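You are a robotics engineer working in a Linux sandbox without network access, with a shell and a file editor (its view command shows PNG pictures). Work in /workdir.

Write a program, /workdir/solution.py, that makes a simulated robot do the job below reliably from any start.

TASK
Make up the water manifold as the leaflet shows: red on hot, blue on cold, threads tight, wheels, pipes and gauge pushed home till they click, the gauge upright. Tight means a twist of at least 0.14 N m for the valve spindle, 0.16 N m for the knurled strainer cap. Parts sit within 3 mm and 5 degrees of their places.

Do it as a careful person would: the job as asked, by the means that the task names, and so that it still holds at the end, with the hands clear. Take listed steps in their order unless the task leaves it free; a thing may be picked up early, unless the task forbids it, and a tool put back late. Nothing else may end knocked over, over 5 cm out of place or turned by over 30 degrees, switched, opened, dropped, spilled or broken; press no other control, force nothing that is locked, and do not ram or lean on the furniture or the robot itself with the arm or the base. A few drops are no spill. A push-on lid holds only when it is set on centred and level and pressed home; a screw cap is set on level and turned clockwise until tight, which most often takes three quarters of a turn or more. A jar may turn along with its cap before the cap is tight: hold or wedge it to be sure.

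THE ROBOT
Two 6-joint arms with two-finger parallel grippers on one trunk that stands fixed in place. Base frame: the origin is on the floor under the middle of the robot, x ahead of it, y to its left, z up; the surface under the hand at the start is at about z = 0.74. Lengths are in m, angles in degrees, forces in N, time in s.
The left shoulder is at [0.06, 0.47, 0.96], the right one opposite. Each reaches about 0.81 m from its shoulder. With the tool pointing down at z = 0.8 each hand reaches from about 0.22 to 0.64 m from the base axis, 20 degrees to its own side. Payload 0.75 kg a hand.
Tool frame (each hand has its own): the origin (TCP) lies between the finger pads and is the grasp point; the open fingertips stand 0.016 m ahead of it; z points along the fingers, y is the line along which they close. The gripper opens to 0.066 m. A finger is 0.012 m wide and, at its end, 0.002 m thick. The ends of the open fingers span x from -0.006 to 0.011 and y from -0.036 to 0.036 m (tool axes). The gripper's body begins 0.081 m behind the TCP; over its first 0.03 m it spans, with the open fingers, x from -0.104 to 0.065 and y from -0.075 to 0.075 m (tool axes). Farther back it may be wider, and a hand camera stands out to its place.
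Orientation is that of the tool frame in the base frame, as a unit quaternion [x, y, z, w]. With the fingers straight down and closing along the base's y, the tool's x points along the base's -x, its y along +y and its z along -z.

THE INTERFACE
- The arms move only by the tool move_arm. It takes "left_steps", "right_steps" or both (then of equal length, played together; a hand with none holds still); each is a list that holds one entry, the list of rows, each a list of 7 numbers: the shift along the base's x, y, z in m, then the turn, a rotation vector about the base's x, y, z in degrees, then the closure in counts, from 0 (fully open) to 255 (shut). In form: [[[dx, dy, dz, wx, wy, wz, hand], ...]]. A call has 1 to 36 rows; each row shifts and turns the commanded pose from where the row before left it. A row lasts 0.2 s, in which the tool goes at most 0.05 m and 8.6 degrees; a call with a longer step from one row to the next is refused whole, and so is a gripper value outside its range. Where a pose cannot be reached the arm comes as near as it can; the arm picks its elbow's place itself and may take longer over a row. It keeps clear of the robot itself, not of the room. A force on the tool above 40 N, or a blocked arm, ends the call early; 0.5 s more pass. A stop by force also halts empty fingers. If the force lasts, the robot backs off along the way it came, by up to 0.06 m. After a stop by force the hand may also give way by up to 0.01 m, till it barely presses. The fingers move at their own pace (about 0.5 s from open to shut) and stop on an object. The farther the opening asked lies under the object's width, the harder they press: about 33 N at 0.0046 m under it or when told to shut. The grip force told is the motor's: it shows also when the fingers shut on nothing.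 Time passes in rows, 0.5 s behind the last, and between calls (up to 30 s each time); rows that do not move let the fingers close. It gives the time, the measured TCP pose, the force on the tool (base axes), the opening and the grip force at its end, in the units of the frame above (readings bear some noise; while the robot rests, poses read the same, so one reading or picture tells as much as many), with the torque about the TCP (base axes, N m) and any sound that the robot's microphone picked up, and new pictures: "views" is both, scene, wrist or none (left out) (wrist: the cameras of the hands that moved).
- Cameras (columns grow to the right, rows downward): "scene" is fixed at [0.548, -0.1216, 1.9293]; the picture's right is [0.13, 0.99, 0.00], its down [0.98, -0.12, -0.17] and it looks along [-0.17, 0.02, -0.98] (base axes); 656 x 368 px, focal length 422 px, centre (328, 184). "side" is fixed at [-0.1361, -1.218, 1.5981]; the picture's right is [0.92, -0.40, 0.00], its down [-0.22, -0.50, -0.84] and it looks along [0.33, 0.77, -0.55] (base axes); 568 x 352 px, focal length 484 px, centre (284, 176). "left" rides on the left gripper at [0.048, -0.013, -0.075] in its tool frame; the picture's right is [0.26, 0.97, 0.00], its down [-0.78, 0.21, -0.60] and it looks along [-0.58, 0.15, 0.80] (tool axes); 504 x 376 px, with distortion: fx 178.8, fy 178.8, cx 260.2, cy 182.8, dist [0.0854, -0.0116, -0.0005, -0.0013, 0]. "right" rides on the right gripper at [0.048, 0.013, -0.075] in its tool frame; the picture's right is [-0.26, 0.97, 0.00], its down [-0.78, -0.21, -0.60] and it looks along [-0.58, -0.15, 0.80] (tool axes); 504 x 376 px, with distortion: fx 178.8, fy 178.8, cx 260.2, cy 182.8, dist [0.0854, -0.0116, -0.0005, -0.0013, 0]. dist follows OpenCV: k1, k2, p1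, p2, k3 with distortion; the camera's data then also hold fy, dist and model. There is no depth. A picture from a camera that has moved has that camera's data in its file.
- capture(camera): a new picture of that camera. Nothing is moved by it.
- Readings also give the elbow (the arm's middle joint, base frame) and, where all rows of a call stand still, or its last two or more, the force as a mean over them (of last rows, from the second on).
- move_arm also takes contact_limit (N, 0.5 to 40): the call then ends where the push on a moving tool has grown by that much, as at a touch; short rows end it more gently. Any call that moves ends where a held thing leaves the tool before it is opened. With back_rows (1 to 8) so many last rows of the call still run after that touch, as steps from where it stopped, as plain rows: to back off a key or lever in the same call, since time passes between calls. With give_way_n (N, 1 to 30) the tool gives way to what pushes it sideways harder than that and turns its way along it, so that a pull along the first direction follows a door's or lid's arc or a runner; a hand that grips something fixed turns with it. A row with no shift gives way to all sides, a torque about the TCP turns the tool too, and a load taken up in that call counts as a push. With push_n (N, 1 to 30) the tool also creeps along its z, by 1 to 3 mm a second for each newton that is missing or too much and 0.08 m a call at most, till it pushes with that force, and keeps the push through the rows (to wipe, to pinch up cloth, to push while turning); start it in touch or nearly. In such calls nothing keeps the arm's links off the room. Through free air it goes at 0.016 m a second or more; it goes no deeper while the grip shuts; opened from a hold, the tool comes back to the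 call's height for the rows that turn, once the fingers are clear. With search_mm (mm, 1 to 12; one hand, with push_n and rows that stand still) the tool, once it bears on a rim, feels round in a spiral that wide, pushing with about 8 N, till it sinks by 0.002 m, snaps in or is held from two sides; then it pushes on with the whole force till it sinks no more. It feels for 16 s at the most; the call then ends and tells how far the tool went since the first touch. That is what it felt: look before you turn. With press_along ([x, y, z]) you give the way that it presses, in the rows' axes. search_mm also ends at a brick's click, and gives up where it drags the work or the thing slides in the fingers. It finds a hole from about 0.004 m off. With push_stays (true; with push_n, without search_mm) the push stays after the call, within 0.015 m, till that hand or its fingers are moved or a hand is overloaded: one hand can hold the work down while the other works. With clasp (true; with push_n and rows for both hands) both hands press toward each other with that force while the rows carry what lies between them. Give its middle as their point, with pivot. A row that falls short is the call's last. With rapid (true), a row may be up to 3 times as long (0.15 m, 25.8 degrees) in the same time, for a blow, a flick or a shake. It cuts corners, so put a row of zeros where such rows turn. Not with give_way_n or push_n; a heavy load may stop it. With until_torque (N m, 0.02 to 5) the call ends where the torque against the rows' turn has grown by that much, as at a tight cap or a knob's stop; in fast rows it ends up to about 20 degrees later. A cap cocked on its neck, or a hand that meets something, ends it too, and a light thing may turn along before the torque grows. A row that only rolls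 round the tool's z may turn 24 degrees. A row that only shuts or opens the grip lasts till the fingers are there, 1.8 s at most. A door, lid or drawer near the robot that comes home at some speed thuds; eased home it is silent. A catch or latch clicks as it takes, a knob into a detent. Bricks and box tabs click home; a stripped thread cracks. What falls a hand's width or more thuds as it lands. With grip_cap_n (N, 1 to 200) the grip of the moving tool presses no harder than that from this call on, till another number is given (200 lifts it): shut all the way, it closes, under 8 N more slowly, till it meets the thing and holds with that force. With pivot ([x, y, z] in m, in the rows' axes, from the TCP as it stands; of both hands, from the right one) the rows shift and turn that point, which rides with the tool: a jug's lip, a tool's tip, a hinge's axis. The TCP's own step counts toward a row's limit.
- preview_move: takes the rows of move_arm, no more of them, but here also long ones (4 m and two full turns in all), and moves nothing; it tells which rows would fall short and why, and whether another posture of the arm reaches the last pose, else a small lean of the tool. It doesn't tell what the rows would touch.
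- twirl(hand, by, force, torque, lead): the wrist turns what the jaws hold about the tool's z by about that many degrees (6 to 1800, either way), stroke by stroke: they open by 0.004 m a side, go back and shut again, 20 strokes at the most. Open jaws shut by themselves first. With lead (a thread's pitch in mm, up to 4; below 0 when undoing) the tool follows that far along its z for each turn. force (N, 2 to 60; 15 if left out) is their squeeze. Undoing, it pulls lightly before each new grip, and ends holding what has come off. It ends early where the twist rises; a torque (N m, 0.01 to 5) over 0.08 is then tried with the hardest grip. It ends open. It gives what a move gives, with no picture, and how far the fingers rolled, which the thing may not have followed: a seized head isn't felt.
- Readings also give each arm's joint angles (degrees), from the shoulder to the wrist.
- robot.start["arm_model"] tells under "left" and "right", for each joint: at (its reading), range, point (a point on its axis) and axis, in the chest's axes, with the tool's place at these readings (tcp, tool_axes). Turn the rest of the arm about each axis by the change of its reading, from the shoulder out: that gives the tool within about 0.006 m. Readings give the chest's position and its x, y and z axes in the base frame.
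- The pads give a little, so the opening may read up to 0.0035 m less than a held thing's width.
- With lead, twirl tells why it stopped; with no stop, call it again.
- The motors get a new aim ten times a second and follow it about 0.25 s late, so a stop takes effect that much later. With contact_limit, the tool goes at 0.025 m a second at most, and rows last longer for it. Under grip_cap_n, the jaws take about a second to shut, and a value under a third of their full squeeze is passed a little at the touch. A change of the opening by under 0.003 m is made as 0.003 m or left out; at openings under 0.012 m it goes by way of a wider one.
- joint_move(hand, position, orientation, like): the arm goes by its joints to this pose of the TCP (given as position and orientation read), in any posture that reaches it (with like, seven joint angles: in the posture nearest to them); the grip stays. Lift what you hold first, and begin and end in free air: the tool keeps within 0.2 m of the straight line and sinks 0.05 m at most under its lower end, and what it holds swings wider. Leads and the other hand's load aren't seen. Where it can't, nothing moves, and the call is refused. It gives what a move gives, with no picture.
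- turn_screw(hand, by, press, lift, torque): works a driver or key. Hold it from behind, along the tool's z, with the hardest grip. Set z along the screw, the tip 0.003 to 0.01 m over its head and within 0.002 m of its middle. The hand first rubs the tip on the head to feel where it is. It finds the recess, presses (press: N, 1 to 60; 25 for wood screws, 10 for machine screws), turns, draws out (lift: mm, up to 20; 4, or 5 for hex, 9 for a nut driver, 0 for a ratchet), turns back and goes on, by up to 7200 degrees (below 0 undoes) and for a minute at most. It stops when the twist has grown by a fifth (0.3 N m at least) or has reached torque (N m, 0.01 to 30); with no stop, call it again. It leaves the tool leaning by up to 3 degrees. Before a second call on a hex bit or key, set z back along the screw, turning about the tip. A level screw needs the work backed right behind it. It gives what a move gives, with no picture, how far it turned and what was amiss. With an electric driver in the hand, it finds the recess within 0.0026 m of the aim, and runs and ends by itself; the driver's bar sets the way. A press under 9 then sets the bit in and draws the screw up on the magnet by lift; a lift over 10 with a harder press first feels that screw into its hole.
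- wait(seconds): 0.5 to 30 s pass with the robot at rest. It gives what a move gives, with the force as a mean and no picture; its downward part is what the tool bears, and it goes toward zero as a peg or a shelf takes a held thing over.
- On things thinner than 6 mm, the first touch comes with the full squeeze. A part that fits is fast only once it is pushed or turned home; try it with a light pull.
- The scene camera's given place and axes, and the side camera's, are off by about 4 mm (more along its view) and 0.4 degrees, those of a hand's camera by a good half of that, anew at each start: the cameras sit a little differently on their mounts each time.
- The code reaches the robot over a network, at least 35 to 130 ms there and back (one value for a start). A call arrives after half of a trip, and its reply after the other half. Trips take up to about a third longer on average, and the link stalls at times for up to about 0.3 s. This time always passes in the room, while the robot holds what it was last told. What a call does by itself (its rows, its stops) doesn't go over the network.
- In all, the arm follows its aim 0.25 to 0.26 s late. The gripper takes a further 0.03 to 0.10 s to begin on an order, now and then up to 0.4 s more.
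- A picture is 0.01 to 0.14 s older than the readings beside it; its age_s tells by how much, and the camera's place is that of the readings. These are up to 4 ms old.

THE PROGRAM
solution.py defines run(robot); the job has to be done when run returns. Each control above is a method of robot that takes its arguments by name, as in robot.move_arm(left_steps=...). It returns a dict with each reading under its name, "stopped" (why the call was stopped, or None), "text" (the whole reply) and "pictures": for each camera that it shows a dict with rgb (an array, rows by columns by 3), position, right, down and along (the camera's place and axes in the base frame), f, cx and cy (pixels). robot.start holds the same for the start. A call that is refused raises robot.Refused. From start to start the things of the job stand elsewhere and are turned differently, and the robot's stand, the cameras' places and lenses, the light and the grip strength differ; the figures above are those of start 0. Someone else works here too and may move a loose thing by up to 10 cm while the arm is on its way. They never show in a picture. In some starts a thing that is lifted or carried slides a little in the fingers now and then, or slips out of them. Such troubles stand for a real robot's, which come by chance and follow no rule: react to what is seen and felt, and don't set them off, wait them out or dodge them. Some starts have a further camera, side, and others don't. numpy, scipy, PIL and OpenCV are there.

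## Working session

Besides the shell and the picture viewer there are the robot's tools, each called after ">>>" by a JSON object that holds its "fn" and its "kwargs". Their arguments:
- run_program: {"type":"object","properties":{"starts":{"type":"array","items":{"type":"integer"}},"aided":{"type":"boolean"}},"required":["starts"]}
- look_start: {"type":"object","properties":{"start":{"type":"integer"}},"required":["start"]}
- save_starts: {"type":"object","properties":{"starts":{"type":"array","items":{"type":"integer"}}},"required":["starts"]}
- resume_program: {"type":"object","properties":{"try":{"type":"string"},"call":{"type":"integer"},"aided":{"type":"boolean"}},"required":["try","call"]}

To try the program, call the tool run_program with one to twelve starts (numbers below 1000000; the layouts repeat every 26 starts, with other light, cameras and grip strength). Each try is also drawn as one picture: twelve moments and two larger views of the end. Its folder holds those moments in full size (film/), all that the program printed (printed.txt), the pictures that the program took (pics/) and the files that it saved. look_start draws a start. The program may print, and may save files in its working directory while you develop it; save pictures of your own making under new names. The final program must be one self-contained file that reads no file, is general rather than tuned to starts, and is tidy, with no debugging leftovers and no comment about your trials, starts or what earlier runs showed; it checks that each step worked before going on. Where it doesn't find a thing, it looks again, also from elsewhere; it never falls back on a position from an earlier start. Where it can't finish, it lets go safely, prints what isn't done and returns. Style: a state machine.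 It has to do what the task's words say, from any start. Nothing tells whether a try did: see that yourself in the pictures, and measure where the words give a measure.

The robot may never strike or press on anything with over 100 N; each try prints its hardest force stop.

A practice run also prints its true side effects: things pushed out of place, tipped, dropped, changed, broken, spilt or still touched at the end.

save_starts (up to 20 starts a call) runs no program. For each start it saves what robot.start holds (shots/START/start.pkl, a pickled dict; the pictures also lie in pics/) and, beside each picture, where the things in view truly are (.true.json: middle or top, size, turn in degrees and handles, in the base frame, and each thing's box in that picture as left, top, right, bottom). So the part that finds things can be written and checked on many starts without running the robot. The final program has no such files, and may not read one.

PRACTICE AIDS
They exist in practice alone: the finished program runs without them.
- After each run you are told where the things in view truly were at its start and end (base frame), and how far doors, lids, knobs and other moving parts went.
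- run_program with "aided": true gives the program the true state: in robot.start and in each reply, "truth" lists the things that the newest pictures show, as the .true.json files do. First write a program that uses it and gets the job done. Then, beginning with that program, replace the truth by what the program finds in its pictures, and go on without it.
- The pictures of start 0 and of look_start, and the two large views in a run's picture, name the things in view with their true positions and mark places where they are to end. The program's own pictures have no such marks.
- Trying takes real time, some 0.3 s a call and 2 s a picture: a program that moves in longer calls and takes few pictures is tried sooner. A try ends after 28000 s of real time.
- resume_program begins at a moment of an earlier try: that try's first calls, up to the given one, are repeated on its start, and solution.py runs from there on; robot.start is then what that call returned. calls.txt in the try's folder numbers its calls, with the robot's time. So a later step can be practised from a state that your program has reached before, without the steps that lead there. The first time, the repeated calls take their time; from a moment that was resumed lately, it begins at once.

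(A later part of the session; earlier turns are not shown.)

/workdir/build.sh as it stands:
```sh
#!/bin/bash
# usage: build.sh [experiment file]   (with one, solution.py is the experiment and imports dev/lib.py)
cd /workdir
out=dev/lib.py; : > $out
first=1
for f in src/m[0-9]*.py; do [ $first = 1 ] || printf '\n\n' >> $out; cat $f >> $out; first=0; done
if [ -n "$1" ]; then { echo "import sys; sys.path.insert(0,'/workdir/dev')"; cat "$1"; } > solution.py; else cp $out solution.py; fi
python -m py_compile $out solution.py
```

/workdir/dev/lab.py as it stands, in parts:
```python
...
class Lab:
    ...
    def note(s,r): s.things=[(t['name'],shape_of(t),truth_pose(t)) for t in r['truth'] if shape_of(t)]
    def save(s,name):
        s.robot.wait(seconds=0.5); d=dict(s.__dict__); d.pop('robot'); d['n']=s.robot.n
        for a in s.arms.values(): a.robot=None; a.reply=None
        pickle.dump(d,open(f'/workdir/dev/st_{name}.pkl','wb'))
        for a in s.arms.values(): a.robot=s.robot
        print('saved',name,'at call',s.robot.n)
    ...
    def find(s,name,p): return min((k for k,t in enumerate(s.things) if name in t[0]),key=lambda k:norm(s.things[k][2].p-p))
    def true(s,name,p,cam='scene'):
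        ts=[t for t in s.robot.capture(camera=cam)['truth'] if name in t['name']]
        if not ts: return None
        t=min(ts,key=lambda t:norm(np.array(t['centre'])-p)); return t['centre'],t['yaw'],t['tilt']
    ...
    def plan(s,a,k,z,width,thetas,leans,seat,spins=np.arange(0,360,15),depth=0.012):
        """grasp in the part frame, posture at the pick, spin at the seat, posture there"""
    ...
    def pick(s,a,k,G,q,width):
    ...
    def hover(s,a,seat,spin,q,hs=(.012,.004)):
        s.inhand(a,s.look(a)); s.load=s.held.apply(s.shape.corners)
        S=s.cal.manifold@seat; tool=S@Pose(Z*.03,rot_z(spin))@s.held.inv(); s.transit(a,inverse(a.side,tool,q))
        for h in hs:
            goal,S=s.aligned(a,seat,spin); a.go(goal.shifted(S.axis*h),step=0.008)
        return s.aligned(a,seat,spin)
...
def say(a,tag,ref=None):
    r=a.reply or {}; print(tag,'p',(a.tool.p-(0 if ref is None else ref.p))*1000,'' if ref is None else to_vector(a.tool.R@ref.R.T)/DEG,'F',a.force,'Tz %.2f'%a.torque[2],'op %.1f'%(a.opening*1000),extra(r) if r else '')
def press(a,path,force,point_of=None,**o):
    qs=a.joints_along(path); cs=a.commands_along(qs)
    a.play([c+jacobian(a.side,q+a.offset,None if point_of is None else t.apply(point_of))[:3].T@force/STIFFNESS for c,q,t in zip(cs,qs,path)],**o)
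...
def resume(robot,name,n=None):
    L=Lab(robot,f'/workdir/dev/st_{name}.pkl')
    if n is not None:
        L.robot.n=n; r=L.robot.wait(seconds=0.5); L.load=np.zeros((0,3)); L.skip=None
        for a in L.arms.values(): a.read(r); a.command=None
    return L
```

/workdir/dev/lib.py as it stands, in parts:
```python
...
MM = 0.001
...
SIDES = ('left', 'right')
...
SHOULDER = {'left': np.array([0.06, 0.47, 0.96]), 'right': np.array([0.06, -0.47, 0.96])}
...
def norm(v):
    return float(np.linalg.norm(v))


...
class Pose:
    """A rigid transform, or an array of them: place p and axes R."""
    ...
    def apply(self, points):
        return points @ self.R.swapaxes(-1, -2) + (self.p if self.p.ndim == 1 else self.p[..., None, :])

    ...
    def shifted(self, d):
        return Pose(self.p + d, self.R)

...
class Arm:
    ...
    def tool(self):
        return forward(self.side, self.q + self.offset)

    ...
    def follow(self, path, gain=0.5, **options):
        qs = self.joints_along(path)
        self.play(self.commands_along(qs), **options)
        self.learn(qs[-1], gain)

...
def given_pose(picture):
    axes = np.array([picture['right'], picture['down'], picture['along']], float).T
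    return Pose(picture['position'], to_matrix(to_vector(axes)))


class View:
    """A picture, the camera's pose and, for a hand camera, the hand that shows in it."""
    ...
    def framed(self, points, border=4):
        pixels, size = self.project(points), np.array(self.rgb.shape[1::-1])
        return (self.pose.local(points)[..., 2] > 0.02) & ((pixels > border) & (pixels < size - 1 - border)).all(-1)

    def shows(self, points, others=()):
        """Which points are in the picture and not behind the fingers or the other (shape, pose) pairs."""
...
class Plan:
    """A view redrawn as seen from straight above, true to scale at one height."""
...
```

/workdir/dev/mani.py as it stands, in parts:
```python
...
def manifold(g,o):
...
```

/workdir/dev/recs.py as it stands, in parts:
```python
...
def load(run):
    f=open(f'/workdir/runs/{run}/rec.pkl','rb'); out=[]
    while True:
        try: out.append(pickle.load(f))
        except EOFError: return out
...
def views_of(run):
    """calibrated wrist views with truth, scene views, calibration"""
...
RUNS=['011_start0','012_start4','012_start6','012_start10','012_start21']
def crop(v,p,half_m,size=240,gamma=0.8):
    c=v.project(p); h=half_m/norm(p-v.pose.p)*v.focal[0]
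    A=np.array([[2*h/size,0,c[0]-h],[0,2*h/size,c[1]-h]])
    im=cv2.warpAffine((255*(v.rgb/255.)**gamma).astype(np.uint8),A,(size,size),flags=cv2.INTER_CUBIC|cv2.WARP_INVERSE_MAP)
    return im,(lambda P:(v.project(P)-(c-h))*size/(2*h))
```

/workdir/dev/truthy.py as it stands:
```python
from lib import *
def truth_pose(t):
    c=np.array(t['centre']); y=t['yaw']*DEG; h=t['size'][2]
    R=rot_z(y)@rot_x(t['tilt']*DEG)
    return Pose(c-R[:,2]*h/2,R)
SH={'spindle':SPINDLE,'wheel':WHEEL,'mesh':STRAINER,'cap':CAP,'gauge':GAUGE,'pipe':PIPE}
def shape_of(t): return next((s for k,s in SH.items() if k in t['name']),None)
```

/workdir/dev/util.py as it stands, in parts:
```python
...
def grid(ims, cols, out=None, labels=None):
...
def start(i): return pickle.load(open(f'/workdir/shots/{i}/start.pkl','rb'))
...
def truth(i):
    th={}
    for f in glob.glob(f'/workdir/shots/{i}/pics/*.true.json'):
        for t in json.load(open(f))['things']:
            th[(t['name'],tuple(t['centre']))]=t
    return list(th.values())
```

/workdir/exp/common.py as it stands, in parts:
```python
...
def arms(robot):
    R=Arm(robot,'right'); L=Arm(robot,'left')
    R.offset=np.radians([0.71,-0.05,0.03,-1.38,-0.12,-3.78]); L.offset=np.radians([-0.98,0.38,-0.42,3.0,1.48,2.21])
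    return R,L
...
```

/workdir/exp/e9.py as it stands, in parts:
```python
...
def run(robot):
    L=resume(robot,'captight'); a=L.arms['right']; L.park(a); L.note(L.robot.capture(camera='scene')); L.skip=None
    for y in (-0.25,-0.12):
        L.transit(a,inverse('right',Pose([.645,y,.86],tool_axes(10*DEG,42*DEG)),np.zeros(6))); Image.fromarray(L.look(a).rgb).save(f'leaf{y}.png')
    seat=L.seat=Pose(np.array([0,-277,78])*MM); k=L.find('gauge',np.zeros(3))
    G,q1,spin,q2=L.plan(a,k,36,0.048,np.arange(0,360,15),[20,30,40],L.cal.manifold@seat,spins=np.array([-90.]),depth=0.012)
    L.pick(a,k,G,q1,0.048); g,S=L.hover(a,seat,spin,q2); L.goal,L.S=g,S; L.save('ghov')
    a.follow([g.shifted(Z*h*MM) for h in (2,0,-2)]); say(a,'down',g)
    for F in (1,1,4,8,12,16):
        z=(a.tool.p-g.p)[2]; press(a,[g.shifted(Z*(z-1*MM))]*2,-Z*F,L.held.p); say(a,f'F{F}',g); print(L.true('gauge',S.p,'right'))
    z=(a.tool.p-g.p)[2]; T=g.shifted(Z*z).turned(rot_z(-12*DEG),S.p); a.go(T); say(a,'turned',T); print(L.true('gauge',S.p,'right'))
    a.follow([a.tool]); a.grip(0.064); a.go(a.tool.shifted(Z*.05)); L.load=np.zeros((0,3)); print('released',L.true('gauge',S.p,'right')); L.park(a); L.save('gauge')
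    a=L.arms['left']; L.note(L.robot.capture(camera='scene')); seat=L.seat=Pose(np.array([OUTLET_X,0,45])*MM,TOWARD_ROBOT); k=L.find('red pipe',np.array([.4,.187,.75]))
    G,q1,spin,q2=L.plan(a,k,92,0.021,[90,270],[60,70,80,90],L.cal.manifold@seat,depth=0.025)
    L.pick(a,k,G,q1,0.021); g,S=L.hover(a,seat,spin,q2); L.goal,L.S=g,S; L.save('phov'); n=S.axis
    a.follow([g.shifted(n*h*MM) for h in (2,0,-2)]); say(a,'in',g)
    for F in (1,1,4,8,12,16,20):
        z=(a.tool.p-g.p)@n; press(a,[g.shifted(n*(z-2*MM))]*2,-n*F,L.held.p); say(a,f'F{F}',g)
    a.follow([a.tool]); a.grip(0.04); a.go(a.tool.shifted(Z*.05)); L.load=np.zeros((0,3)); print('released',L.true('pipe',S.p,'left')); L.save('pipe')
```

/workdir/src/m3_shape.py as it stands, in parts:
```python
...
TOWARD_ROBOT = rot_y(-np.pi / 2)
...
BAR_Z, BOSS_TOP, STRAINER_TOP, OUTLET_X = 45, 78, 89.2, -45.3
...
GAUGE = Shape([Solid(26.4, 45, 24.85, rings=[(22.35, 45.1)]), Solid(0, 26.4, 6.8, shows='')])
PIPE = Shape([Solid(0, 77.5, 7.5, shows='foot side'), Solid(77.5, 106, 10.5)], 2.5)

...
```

```bash
cd /workdir; sed -i "s/PIPE = Shape(\[Solid(0, 77.5, 7.5, shows='foot side'), Solid(77.5, 106, 10.5)\], 2.5)/PIPE = Shape([Solid(0, 82, 7.5, shows='foot side'), Solid(82, 106, 10.5)], 2.5)/" src/m3_shape.py; grep -n "^PIPE" src/m3_shape.py
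cat > exp/e10.py <<'E'
from lab import *
def run(robot):
    L=resume(robot,'gauge')
    a=L.arms['left']; L.note(L.robot.capture(camera='scene')); seat=L.seat=Pose(np.array([OUTLET_X,0,45])*MM,TOWARD_ROBOT); k=L.find('red pipe',np.array([.4,.187,.75]))
    G,q1,spin,q2=L.plan(a,k,92,0.021,[90,270],[60,70,80,90],L.cal.manifold@seat,depth=0.025)
    L.pick(a,k,G,q1,0.021); print('held',L.true('pipe',a.tool.p,'left'), (a.tool@L.held).apply(Z*.053))
    g,S=L.hover(a,seat,spin,q2,hs=(.012,.004,.003)); L.goal,L.S=g,S; print('held',L.true('pipe',a.tool.p,'left'), (a.tool@L.held).apply(Z*.053)*1000); L.save('phov'); n=S.axis
    a.follow([g.shifted(n*h*MM) for h in (2,0,-2)]); say(a,'in',g)
    for F in (1,1,2,4,8,12,16,20):
        z=(a.tool.p-g.p)@n; press(a,[g.shifted(n*(z-2*MM))]*2,-n*F,L.held.p); say(a,f'F{F}',g); print(L.true('pipe',a.tool.p,'left'))
E
./build.sh exp/e10.py; ls runs/023_start0
```

```text
137:PIPE = Shape([Solid(0, 82, 7.5, shows='foot side'), Solid(82, 106, 10.5)], 2.5)
al348.pkl
al350.pkl
al352.pkl
al388.pkl
al390.pkl
al392.pkl
calls.txt
film
film.png
leaf-0.12.png
leaf-0.25.png
pics
printed.txt
rec.pkl
solution.py
```

>>> {"fn": "resume_program", "kwargs": {"try": "023_start0", "call": 374, "aided": true}}

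```text
start 0: the program ran to its end; ended at 516 s after 40 calls; force stops 0; side effects: mani tail0 is still touched; picture: runs/024_start0/film.png
truly, at the start (base frame, m): mesh strainer middle [0.333, -0.505, 0.787], turned -75.0 degrees; valve spindle middle [0.387, -0.593, 0.752], turned -112.0 degrees; red handwheel middle [0.399, 0.068, 0.751], turned 72.0 degrees; red pipe tail middle [0.337, 0.187, 0.754], turned -90.0 degrees; valve spindle middle [0.333, -0.313, 0.752], turned -141.0 degrees; red handwheel middle [0.605, 0.26, 0.751], turned -49.0 degrees; red pipe tail middle [0.337, 0.281, 0.754], turned -90.0 degrees; valve spindle middle [0.345, -0.228, 0.752], turned 23.0 degrees; blue handwheel middle [0.608, -0.023, 0.751], turned -150.0 degrees; blue pipe tail middle [0.337, 0.137, 0.754], turned -90.0 degrees; valve spindle middle [0.401, -0.144, 0.752], turned 178.0 degrees; blue handwheel middle [0.424, -0.002, 0.751], turned 32.0 degrees; blue pipe tail middle [0.337, 0.235, 0.754], turned -90.0 degrees; knurled strainer cap middle [0.433, -0.487, 0.773], turned -116.0 degrees; pressure gauge middle [0.281, -0.08, 0.763], turned 68.0 degrees
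truly, at the end (base frame, m): valve spindle middle [0.387, -0.593, 0.752], turned -112.0 degrees; red handwheel middle [0.399, 0.068, 0.751], turned 72.0 degrees; red pipe tail middle [0.434, 0.055, 0.786], turned -89.0 degrees; valve spindle middle [0.333, -0.313, 0.752], turned -141.0 degrees; red handwheel middle [0.605, 0.26, 0.751], turned -49.0 degrees; red pipe tail middle [0.337, 0.281, 0.754], turned -90.0 degrees; valve spindle middle [0.345, -0.228, 0.752], turned 23.0 degrees; blue handwheel middle [0.608, -0.023, 0.751], turned -150.0 degrees; blue pipe tail middle [0.337, 0.137, 0.754], turned -90.0 degrees; valve spindle middle [0.515, -0.155, 0.828], turned 79.0 degrees; blue handwheel middle [0.515, -0.155, 0.849], turned -1.0 degrees; blue pipe tail middle [0.337, 0.235, 0.754], turned -90.0 degrees; knurled strainer cap middle [0.515, -0.29, 0.843], turned 1.0 degrees; pressure gauge middle [0.515, -0.222, 0.827], turned -96.0 degrees; leaflet middle [0.776, -0.118, 0.873], turned -94.0 degrees
plan [270.  90. 180.] spin 270.0 1.0 0.1 [-49.6  18.5 114.4   0.   47.1 -49.6] [-55.2  41.5  78.9  -0.   59.6 -55.4]
 seen 0.81 [-3.5  1.3 -0.5]
 seen 0.68 [-0.8  1.4  0.2]
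 miss [-0.8  0.5  0.4]
 open 0.0195 33.3
held ([0.337, 0.187, 0.792], -91.0, 91) [0.3 0.2 0.8]
 inhand 0.72 110 [ 0.4 -1.6  2.6] [ 0.  -0.8 -1. ]
 inhand 0.66 110 [ 1.5 -0.2 -0.3] [ 0.  -1.7 -0.3]
 mani 0.74 187 [ 0.1 -0.8 -0.1] part in seat [-2.2  2.8 30.1] tilt 1.4
 inhand 0.72 110 [ 0.9  0.2 -0.8] [ 0.  -0.5 -0.1]
 mani 0.72 174 [ 0.2 -0.5  0.3] part in seat [-3.6  2.3 13. ] tilt 0.1
 inhand 0.69 109 [-0.7  0.5  0.5] [-0.   0.3  0.3]
 mani 0.75 173 [ 0.3 -0.4  0.6] part in seat [-0.8  0.8  5.4] tilt 0.6
 inhand 0.69 110 [ 0.3 -0.4 -0. ] [ 0.  -0.1  0.1]
 mani 0.75 175 [ 0.3 -0.4  0.4] part in seat [-1.  -0.8  2.5] tilt 0.1
held ([0.413, 0.054, 0.786], -90.0, 88) [411.2  56.6 784.9]
saved phov at call 397
in p [2.  0.7 0.7] [-0.   0.2  0. ] F [-10.5  12.1   1.2] Tz 0.07 op 19.5 []
F1 p [5.2 0.6 0.1] [ 0.2 -0.2 -0.2] F [-6.   8.3  2.2] Tz 0.02 op 19.5 []
([0.421, 0.055, 0.787], -90.0, 88)
F1 p [7.8 0.5 0.1] [ 0.  -0.3 -0.1] F [-9.8 12.9  0.9] Tz 0.06 op 19.5 []
([0.423, 0.055, 0.787], -90.0, 88)
F2 p [12.3  0.6  0.8] [-0.1 -0.3 -0.2] F [-11.4  11.   -0.1] Tz 0.00 op 19.5 []
([0.427, 0.055, 0.788], -90.0, 87)
F4 p [16.9  0.3  1.1] [ 0.  -0.3 -0.3] F [-13.2  11.6   1.3] Tz 0.01 op 19.2 []
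([0.432, 0.055, 0.788], -89.0, 86)
F8 p [17.5 -0.3  0.8] [ 0.2 -0.2 -0.5] F [-22.   14.    2.4] Tz 0.12 op 19.2 []
([0.433, 0.055, 0.787], -89.0, 87)
F12 p [17.9 -0.5  0.6] [ 0.3 -0.2 -0.5] F [-24.1  11.9   1.7] Tz 0.16 op 19.2 []
([0.433, 0.055, 0.787], -89.0, 87)
F16 p [19.3 -0.1 -1.1] [ 0.4 -0.4 -0.6] F [-27.5  11.3   0.4] Tz 0.12 op 19.2 ['heard: snap']
([0.434, 0.055, 0.786], -89.0, 88)
F20 p [19.4 -0.1 -1.2] [ 0.5 -0.5 -0.7] F [-34.5  13.7   1.2] Tz 0.22 op 19.2 []
([0.434, 0.055, 0.786], -89.0, 88)
```

```bash
cd /workdir; cat dev/dv.py; cat > /tmp/lay.py <<'E'
import sys; sys.path.insert(0,'/workdir/dev')
from dv import *
import json,glob
for s in range(26):
    d=json.load(open(glob.glob(f'/workdir/shots/{s}/**/*scene*.true.json',recursive=True)[0])); d=d if isinstance(d,list) else d['things']
    g=lambda n:[t for t in d if n in t['name']]
    P=g('pipe'); c=np.array([t['centre'] for t in P])
    print(s,len(d),'pipes',len(P),'x %.3f-%.3f y %.3f..%.3f'%(c[:,0].min(),c[:,0].max(),c[:,1].min(),c[:,1].max()),sorted(set(int(t['yaw']) for t in P)),'| mesh',[t['centre'][:2] for t in g('mesh')],'cap',[t['centre'][:2] for t in g(' cap')],'g',[t['centre'][:2] for t in g('gauge')], set(t['name'] for t in d if not shape_of(t)) or '')
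E
python /tmp/lay.py
```

```text
from util import grid,loadpic,glob,pickle,Image,json,os,start,truth,ortho
from lib import *
np.set_printoptions(precision=2,suppress=True,linewidth=200)
def overlay(view,items,s=4,box=None,gamma=0.8,others=(),fingers=False):
    im=cv2.resize((255*(view.rgb/255.)**gamma).astype(np.uint8),None,fx=s,fy=s,interpolation=cv2.INTER_CUBIC); allp=[]
    cols=[(0,255,0),(255,0,255),(0,255,255),(255,255,0),(255,0,0)]
    for k,(shape,pose) in enumerate(items):
        P=pose.apply(view.outline(shape,pose,list(others)+[it for it in items if it[1] is not pose])[:,:3]); U=view.project(P); allp.append(U)
        for u in U: cv2.circle(im,tuple(int(x) for x in np.round(((u+0.5)*s-0.5)*8)),8,cols[k%5],-1,cv2.LINE_AA,3)
    if fingers:
        for sg in (1,-1):
            for u in view.project(view.tool.apply(finger_points(view.opening,sg))):
                if np.abs(u).max()<1000: cv2.circle(im,tuple(int(x) for x in np.round(((u+0.5)*s-0.5)*8)),14,(255,0,0),-1,cv2.LINE_AA,3)
    if isinstance(box,(int,float)):
        c=view.project(items[0][1].apply((items[0][0].low+items[0][0].high)/2)); box=(c[0]-box,c[1]-box,c[0]+box,c[1]+box)
    im=Image.fromarray(im)
    return im.crop([int(b*s) for b in box]) if box else im
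NOM={'right':(np.array([47.26,12.16,-75.84])*MM,),'left':(np.array([48.62,-12.76,-74.72])*MM,)}Traceback (most recent call last):
  File "/tmp/lay.py", line 8, in <module>
    print(s,len(d),'pipes',len(P),'x %.3f-%.3f y %.3f..%.3f'%(c[:,0].min(),c[:,0].max(),c[:,1].min(),c[:,1].max()),sorted(set(int(t['yaw']) for t in P)),'| mesh',[t['centre'][:2] for t in g('mesh')],'cap',[t['centre'][:2] for t in g(' cap')],'g',[t['centre'][:2] for t in g('gauge')], set(t['name'] for t in d if not shape_of(t)) or '')
                                                                                                                                                                                                                                                                                             ~~~^^^^^^^^^^^^^^^^^^^^^^^^^^^^^^^^^^^^^^^^^
  File "/tmp/lay.py", line 8, in <genexpr>
    print(s,len(d),'pipes',len(P),'x %.3f-%.3f y %.3f..%.3f'%(c[:,0].min(),c[:,0].max(),c[:,1].min(),c[:,1].max()),sorted(set(int(t['yaw']) for t in P)),'| mesh',[t['centre'][:2] for t in g('mesh')],'cap',[t['centre'][:2] for t in g(' cap')],'g',[t['centre'][:2] for t in g('gauge')], set(t['name'] for t in d if not shape_of(t)) or '')
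                                                                                                                                                                                                                                                                                                                             ^^^^^^^^
NameError: name 'shape_of' is not defined
```

```bash
cd /workdir; cat dev/util.py; sed -i 's/from dv import \*/from dv import *\nfrom truthy import */' /tmp/lay.py; python /tmp/lay.py
```

```text
import numpy as np, cv2, pickle, json, glob, os
from PIL import Image, ImageDraw
def up(path, out, s=3, box=None):
    im=Image.open(path).convert('RGB')
    if box: im=im.crop(box)
    im=im.resize((int(im.width*s),int(im.height*s)),Image.LANCZOS); im.save(out)
def grid(ims, cols, out=None, labels=None):
    ims=[Image.fromarray(i) if isinstance(i,np.ndarray) else (Image.open(i).convert('RGB') if isinstance(i,str) else i) for i in ims]
    w=max(i.width for i in ims); h=max(i.height for i in ims)
    rows=(len(ims)+cols-1)//cols
    G=Image.new('RGB',(w*cols,h*rows))
    d=ImageDraw.Draw(G)
    for k,i in enumerate(ims):
        G.paste(i,((k%cols)*w,(k//cols)*h))
        if labels: d.text(((k%cols)*w+3,(k//cols)*h+3),str(labels[k]),fill=(255,255,0))
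    if out: G.save(out)
    return G
def project(cam,P):
    P=np.asarray(P,float)
    d=P-np.array(cam['position'])
    x=d@np.array(cam['right']); y=d@np.array(cam['down']); z=d@np.array(cam['along'])
    x=x/z; y=y/z
    if 'dist' in cam:
        k1,k2,p1,p2,k3=cam['dist']; r2=x*x+y*y; g=1+k1*r2+k2*r2*r2+k3*r2**3
        x,y=x*g+2*p1*x*y+p2*(r2+2*x*x), y*g+p1*(r2+2*y*y)+2*p2*x*y
    return np.stack([cam['f']*x+cam['cx'],cam.get('fy',cam['f'])*y+cam['cy']],-1)
def ortho(cam,z,x0,x1,y0,y1,res):
    xs=np.arange(x1,x0,-res); ys=np.arange(y1,y0,-res)
    X,Y=np.meshgrid(xs,ys,indexing='ij')
    uv=project(cam,np.stack([X,Y,np.full_like(X,z)],-1)).astype(np.float32)-0.5
    return cv2.remap(cam['rgb'],uv[...,0],uv[...,1],cv2.INTER_CUBIC)
def start(i): return pickle.load(open(f'/workdir/shots/{i}/start.pkl','rb'))
def loadpic(path):
    c=json.load(open(path.replace('.png','.json'))); c={k:(np.array(v) if isinstance(v,list) else v) for k,v in c.items()}
    c['rgb']=np.array(Image.open(path).convert('RGB')); return c
def truth(i):
    th={}
    for f in glob.glob(f'/workdir/shots/{i}/pics/*.true.json'):
        for t in json.load(open(f))['things']:
            th[(t['name'],tuple(t['centre']))]=t
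    return list(th.values())
0 15 pipes 4 x 0.337-0.337 y 0.137..0.281 [-90] | mesh [[0.333, -0.505]] cap [[0.433, -0.487]] g [[0.281, -0.08]] 
1 15 pipes 4 x 0.337-0.337 y 0.237..0.381 [-90] | mesh [[0.323, -0.399]] cap [[0.394, -0.427]] g [[0.507, -0.42]] 
2 15 pipes 4 x 0.387-0.387 y 0.237..0.381 [-90] | mesh [[0.38, -0.417]] cap [[0.442, -0.418]] g [[0.643, -0.09]] 
3 15 pipes 4 x 0.387-0.387 y 0.237..0.381 [-90] | mesh [[0.407, -0.393]] cap [[0.479, -0.415]] g [[0.306, -0.316]] 
4 15 pipes 4 x 0.387-0.387 y 0.237..0.381 [-90] | mesh [[0.378, -0.375]] cap [[0.488, -0.366]] g [[0.525, -0.464]] 
5 15 pipes 4 x 0.387-0.387 y 0.237..0.381 [-90] | mesh [[0.401, -0.419]] cap [[0.451, -0.408]] g [[0.634, 0.068]] 
6 15 pipes 4 x 0.337-0.337 y 0.187..0.331 [-90] | mesh [[0.329, -0.456]] cap [[0.39, -0.474]] g [[0.33, -0.185]] 
7 15 pipes 4 x 0.387-0.387 y 0.237..0.381 [-90] | mesh [[0.374, -0.401]] cap [[0.427, -0.42]] g [[0.409, -0.092]] 
8 15 pipes 4 x 0.337-0.337 y 0.337..0.481 [-90] | mesh [[0.328, -0.311]] cap [[0.43, -0.292]] g [[0.5, -0.15]] 
9 15 pipes 4 x 0.337-0.337 y 0.337..0.481 [-90] | mesh [[0.363, -0.31]] cap [[0.438, -0.311]] g [[0.38, -0.002]] 
10 15 pipes 4 x 0.387-0.387 y 0.137..0.281 [-90] | mesh [[0.427, -0.478]] cap [[0.481, -0.48]] g [[0.476, -0.066]] 
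11 15 pipes 4 x 0.387-0.387 y 0.287..0.431 [-90] | mesh [[0.421, -0.354]] cap [[0.489, -0.356]] g [[0.559, -0.227]] 
12 15 pipes 4 x 0.387-0.387 y 0.137..0.281 [-90] | mesh [[0.396, -0.489]] cap [[0.473, -0.499]] g [[0.629, -0.401]] 
13 15 pipes 4 x 0.387-0.387 y 0.237..0.381 [-90] | mesh [[0.398, -0.413]] cap [[0.467, -0.419]] g [[0.382, -0.108]] 
14 15 pipes 4 x 0.387-0.387 y 0.187..0.331 [-90] | mesh [[0.425, -0.459]] cap [[0.487, -0.458]] g [[0.373, -0.581]] 
15 15 pipes 4 x 0.337-0.337 y 0.187..0.331 [-90] | mesh [[0.342, -0.458]] cap [[0.425, -0.451]] g [[0.29, -0.268]] 
16 15 pipes 4 x 0.337-0.337 y 0.237..0.381 [-90] | mesh [[0.333, -0.404]] cap [[0.438, -0.356]] g [[0.408, -0.123]] 
17 15 pipes 4 x 0.387-0.387 y 0.287..0.431 [-90] | mesh [[0.422, -0.352]] cap [[0.498, -0.296]] g [[0.424, -0.005]] 
18 15 pipes 4 x 0.387-0.387 y 0.237..0.381 [-90] | mesh [[0.402, -0.398]] cap [[0.489, -0.356]] g [[0.426, -0.084]] 
19 15 pipes 4 x 0.337-0.337 y 0.337..0.481 [-90] | mesh [[0.447, -0.298]] cap [[0.385, -0.307]] g [[0.578, 0.059]] 
20 15 pipes 4 x 0.387-0.387 y 0.137..0.281 [-90] | mesh [[0.488, -0.415]] cap [[0.448, -0.511]] g [[0.444, -0.283]] 
21 15 pipes 4 x 0.337-0.337 y 0.287..0.431 [-90] | mesh [[0.426, -0.286]] cap [[0.429, -0.346]] g [[0.518, -0.324]] 
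22 16 pipes 4 x 0.387-0.387 y 0.237..0.381 [-90] | mesh [[0.371, -0.41]] cap [[0.443, -0.414]] g [[0.372, -0.511]] {'leaflet'}
23 16 pipes 4 x 0.337-0.337 y 0.187..0.331 [-90] | mesh [[0.358, -0.463]] cap [[0.44, -0.473]] g [[0.436, -0.305]] {'leaflet'}
24 15 pipes 4 x 0.387-0.387 y 0.187..0.331 [-90] | mesh [[0.412, -0.467]] cap [[0.486, -0.454]] g [[0.452, -0.577]] 
25 15 pipes 4 x 0.387-0.387 y 0.237..0.381 [-90] | mesh [[0.421, -0.401]] cap [[0.488, -0.418]] g [[0.644, -0.055]] 
```

```bash
cd /workdir; cat > /tmp/mont.py <<'E'
import sys; sys.path.insert(0,'/workdir/dev')
from dv import *
ims=[]
for s in map(int,sys.argv[1:]):
    pic=start(s)['pictures']['scene']; v=View(pic,given_pose(pic))
    ims.append(Plan(v,0.75,(0.2,-0.72),(0.86,0.62),0.002).image.astype(np.uint8))
grid(ims,2,'/workdir/v/a.png',labels=sys.argv[1:])
E
python /tmp/mont.py 2 4 6 10 12 18 21 25
```

```text
(no output)
```

View /workdir/v/a.png

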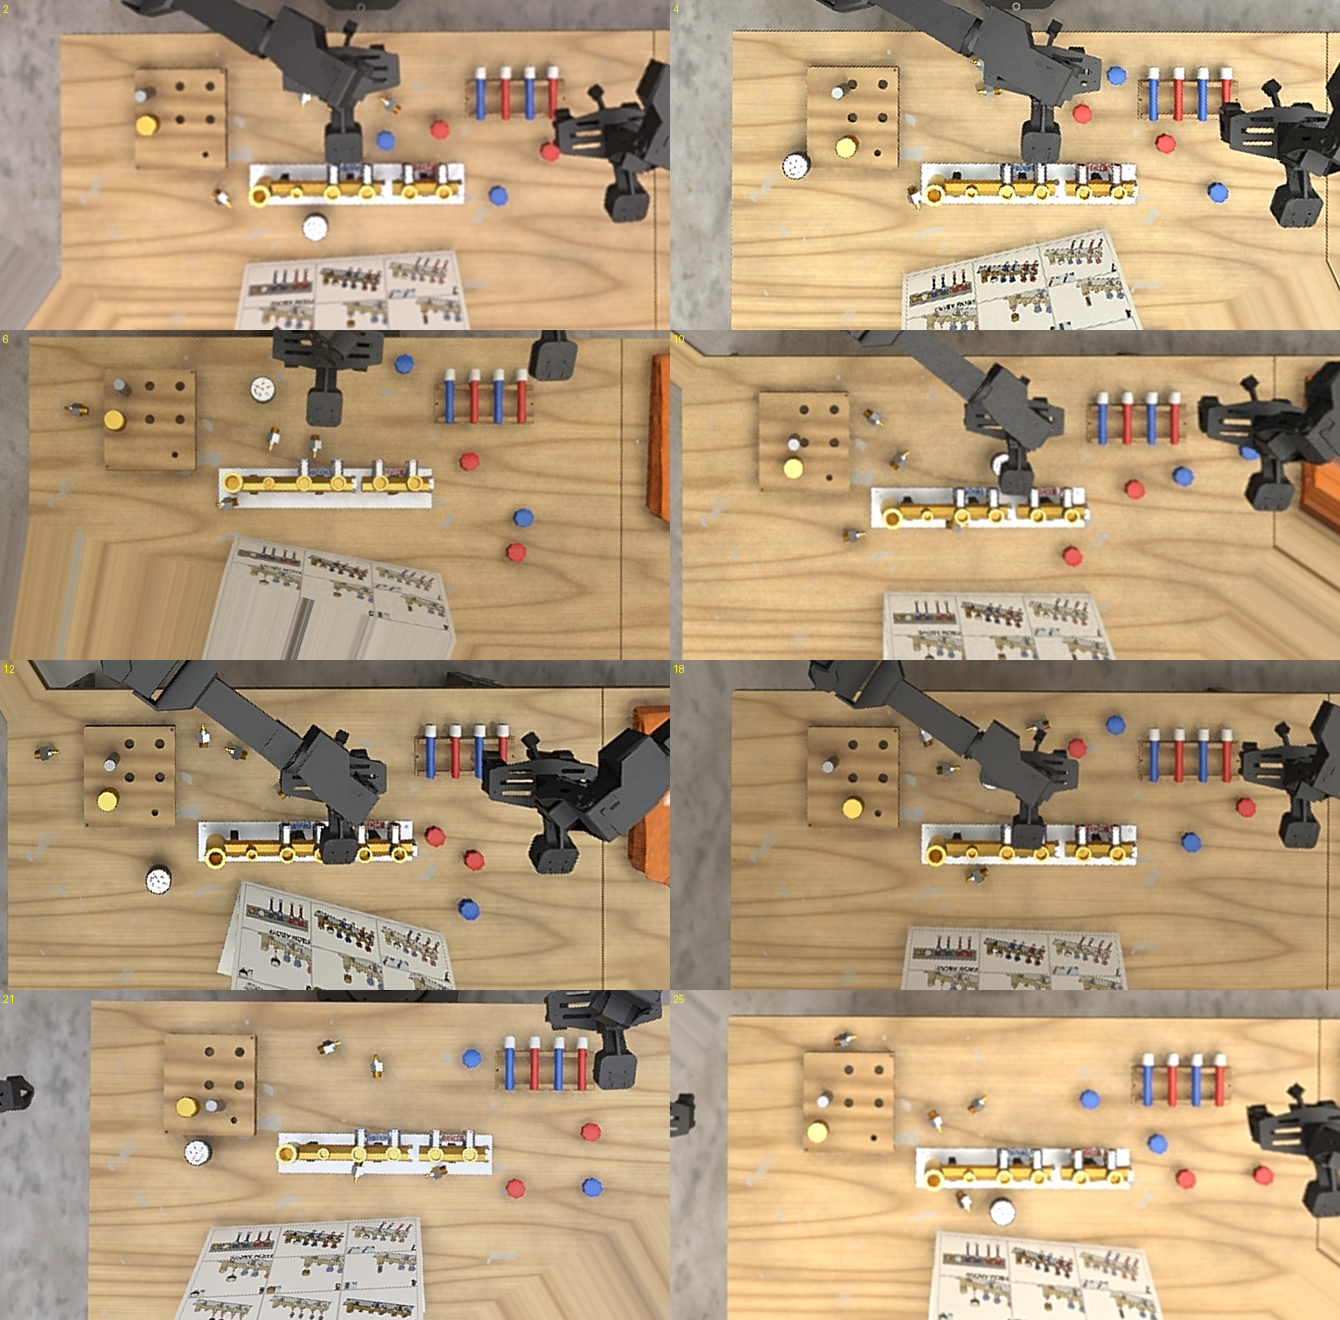

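```bash
cd /workdir; cat > /tmp/lay2.py <<'E'
import sys; sys.path.insert(0,'/workdir/dev')
from dv import *
from truthy import *
for s in range(26):
    d=truth(s); P=[t['centre'] for t in d if 'pipe' in t['name']]; M=np.array([P[0][0]+0.1775,min(p[1] for p in P)-0.0815,0.74])
    out=[]
    for t in d:
        if 'leaflet' in t['name'] or 'pipe' in t['name']: continue
        c=(np.array(t['centre'])-M)*1000
        far=min(norm((np.array(t['centre'])-SHOULDER[k])[:2]) for k in SIDES)
        if (abs(c[0])<75 and -420<c[1]<90) or far>0.66: out.append('%s(%d,%d,%d y%d t%d far%.2f)'%([k for k in SH if k in t['name']][0][:2],*c,t['yaw'],t['tilt'],far))
    print(s,M[:2],*out)
E
python /tmp/lay2.py
python - <<'E'
import sys; sys.path.insert(0,'/workdir/dev')
from recs import *
from truthy import *
ims=[]
for run in ['011_start0','012_start21']:
    V,S,cal=views_of(run)
    for off,h in (((-0.177,0.152,0.01),0.13),((-0.15,-0.505,0.02),0.16)):
        p=cal.manifold.apply(np.array(off)); vs=sorted([v for v in V if v.framed(p,60)],key=lambda v:norm(v.pose.p-p))
        for v in vs[0:1]+vs[3:4]: ims.append(crop(v,p,h,330)[0])
grid(ims,4,'/workdir/v/a.png')
E
```

```text
0 [0.51 0.06] wh(93,-78,11 y-150 t0 far0.71)
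1 [0.51 0.16]
2 [0.56 0.16] ga(78,-245,23 y-34 t0 far0.70)
3 [0.56 0.16] sp(-28,-395,12 y64 t90 far0.53)
4 [0.56 0.16] sp(-66,-126,12 y31 t90 far0.62) sp(31,-392,12 y111 t90 far0.58)
5 [0.56 0.16] wh(-60,64,11 y70 t0 far0.51) ga(69,-87,23 y60 t0 far0.70)
6 [0.51 0.11] sp(36,-362,15 y9 t90 far0.54)
7 [0.56 0.16]
8 [0.51 0.26] ga(-14,-405,23 y23 t0 far0.54)
9 [0.51 0.26]
10 [0.56 0.06] sp(36,-209,15 y179 t90 far0.63) wh(100,22,11 y-146 t0 far0.72) sp(58,-415,12 y-168 t90 far0.57)
11 [0.56 0.21]
12 [0.56 0.06] wh(138,158,11 y-177 t0 far0.69)
13 [0.56 0.16]
14 [0.56 0.11] wh(128,67,11 y-20 t0 far0.70)
15 [0.51 0.11] wh(101,-74,11 y-115 t0 far0.71)
16 [0.51 0.16] wh(70,-124,11 y18 t0 far0.68)
17 [0.56 0.21]
18 [0.56 0.16] sp(65,-268,12 y25 t90 far0.67)
19 [0.51 0.26] ga(63,-196,23 y88 t0 far0.66)
20 [0.56 0.06]
21 [0.51 0.21] sp(41,-63,15 y20 t90 far0.59) sp(39,-219,15 y82 t90 far0.67)
22 [0.56 0.16] wh(-67,89,11 y-102 t0 far0.49)
23 [0.51 0.11]
24 [0.56 0.11] wh(64,-160,11 y78 t0 far0.70) wh(118,72,11 y64 t0 far0.69)
25 [0.56 0.16] sp(71,-283,12 y120 t90 far0.67) ga(79,-210,23 y-9 t0 far0.72)
```

View /workdir/v/a.png

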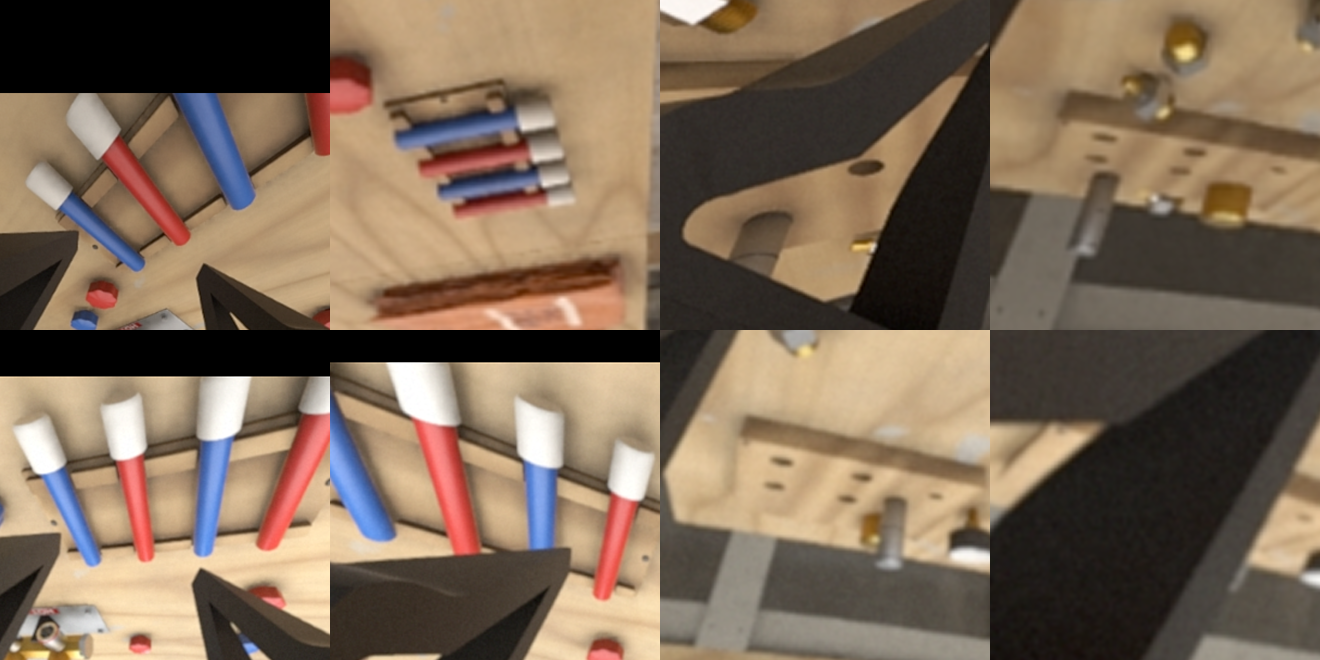

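```bash
cd /workdir; python - <<'E'
import sys; sys.path.insert(0,'/workdir/dev')
from recs import *
from truthy import *
ims=[]; D=[views_of(r) for r in RUNS]
print([(len(V),len(S)) for V,S,c in D])
for key,h in (('spindle',.04),('spindle',.04),('gauge',.045),('mesh',.045),(' cap',.04),('wheel',.035)):
    for V,S,cal in D:
        c=[(norm(v.pose.p-t['centre']),i,v,np.array(t['centre'])) for i,v in enumerate(V) for t in v.truth if key in t['name'] and v.shows(np.array([t['centre']]))[0] and v.framed(np.array(t['centre']),50)]
        c.sort(key=lambda x:x[:2]); o=0 if len(ims)!=10 and not 10<=len(ims)<20 else 1
        for k in (o,min(len(c)-1,4+3*o)): 
            im=crop(c[k][2],c[k][3],h,130,1)[0]; cv2.putText(im,'%.2f'%c[k][0],(2,12),0,.4,(0,255,0)); ims.append(im)
grid(ims,10,'/workdir/v/a.png')
E
cat exp/e7.py exp/e8.py | cut -c1-260
```

```text
[(24, 3), (26, 3), (25, 3), (23, 3), (25, 3)]
from lab import *
def run(robot):
    L=resume(robot,'wheel'); a=L.arms['right']; L.park(a); L.note(L.robot.capture(camera='scene')); L.skip=None
    seat=L.seat=Pose(np.array([0,-345,89.2])*MM); k=L.find('mesh',np.zeros(3))
    G,q1,spin,q2=L.plan(a,k,48,0.023,np.arange(0,360,20),[25,35],L.cal.manifold@seat,depth=0.035)
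    L.pick(a,k,G,q1,0.023); g,S=L.hover(a,seat,spin,q2); L.goal,L.S=g,S
    for hs in ((2,0,-2),(-5,-8),(-12,-16,-20),(-25,-30),(-33,-36)):
        a.follow([g.shifted(Z*h*MM) for h in hs],gain=0); say(a,'down',g)
    print(L.true('mesh',S.p,'right'))
    a.grip(0.04); print(extra(a.reply)); a.go(a.tool.shifted(Z*.07)); L.load=np.zeros((0,3)); print('released',L.true('mesh',S.p,'right'),extra(a.reply)); L.save('mesh')
    L.things[k]=(L.things[k][0],STRAINER,S.shifted(-Z*.05))
    k=L.find('cap',np.zeros(3)); seat=L.seat=Pose(np.array([0,-345,93])*MM)
    G,q1,spin,q2=L.plan(a,k,17,0.04,np.arange(0,360,20),[20,30],L.cal.manifold@seat,depth=0.002)
    L.pick(a,k,G,q1,0.04); g,S=L.hover(a,seat,spin,q2); L.goal,L.S=g,S; L.save('chov')
    a.follow([g.shifted(Z*h*MM) for h in (2,0,-2)]); say(a,'down',g)
    for F in (3,3,6):
        z=(a.tool.p-g.p)[2]; press(a,[g.shifted(Z*(z-1*MM))]*2,-Z*F,L.held.p); say(a,f'F{F}',g); print(L.true('cap',S.p,'right'))
    L.aligned(a,seat,0)
    a.follow([a.tool]); a.grip(0.058); a.go(a.tool.shifted(Z*.05)); L.load=np.zeros((0,3)); print('released',L.true('cap',S.p,'right')); L.save('cap')
from lab import *
def run(robot):
    L=resume(robot,'cap'); L.robot.n=255; a=L.arms['right']; S=L.S; z=0.848
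    L.things[L.skip]=('cap',CAP,S)
    for k,cap in enumerate((10,10,10,10,10,10,10,15,20,200)):
        P=np.r_[S.p[:2],z+0.003]
        if k==0: tools,q=stroke_plan(L,a,P,0.04,None,180,[0]); z0=z
        tools=tools.shifted(Z*(z-z0)); z0=z
        L.transit(a,inverse(a.side,tools[0].shifted(Z*.03),q)); a.go(tools[0].shifted(Z*.005)); a.go(tools[0]); a.grip(0,grip_cap_n=cap); out=[a.opening*1000]
        for j in (0,6,12):
            press(a,[tools[i] for i in range(j+1,j+7)],-Z*2); out+=[(round(a.torque@a.tool.axis,2),a.reply['right_grasp_force'],*extra(a.reply))]
            if k>6: break
        a.grip(0.056); a.go(a.tool.shifted(Z*.03)); t=L.true('cap',S.p,'right'); z=t[0][2]; print(cap,*[str(o).replace('np.float64','') for o in out],t)
        if k==6: L.save('captight')
```

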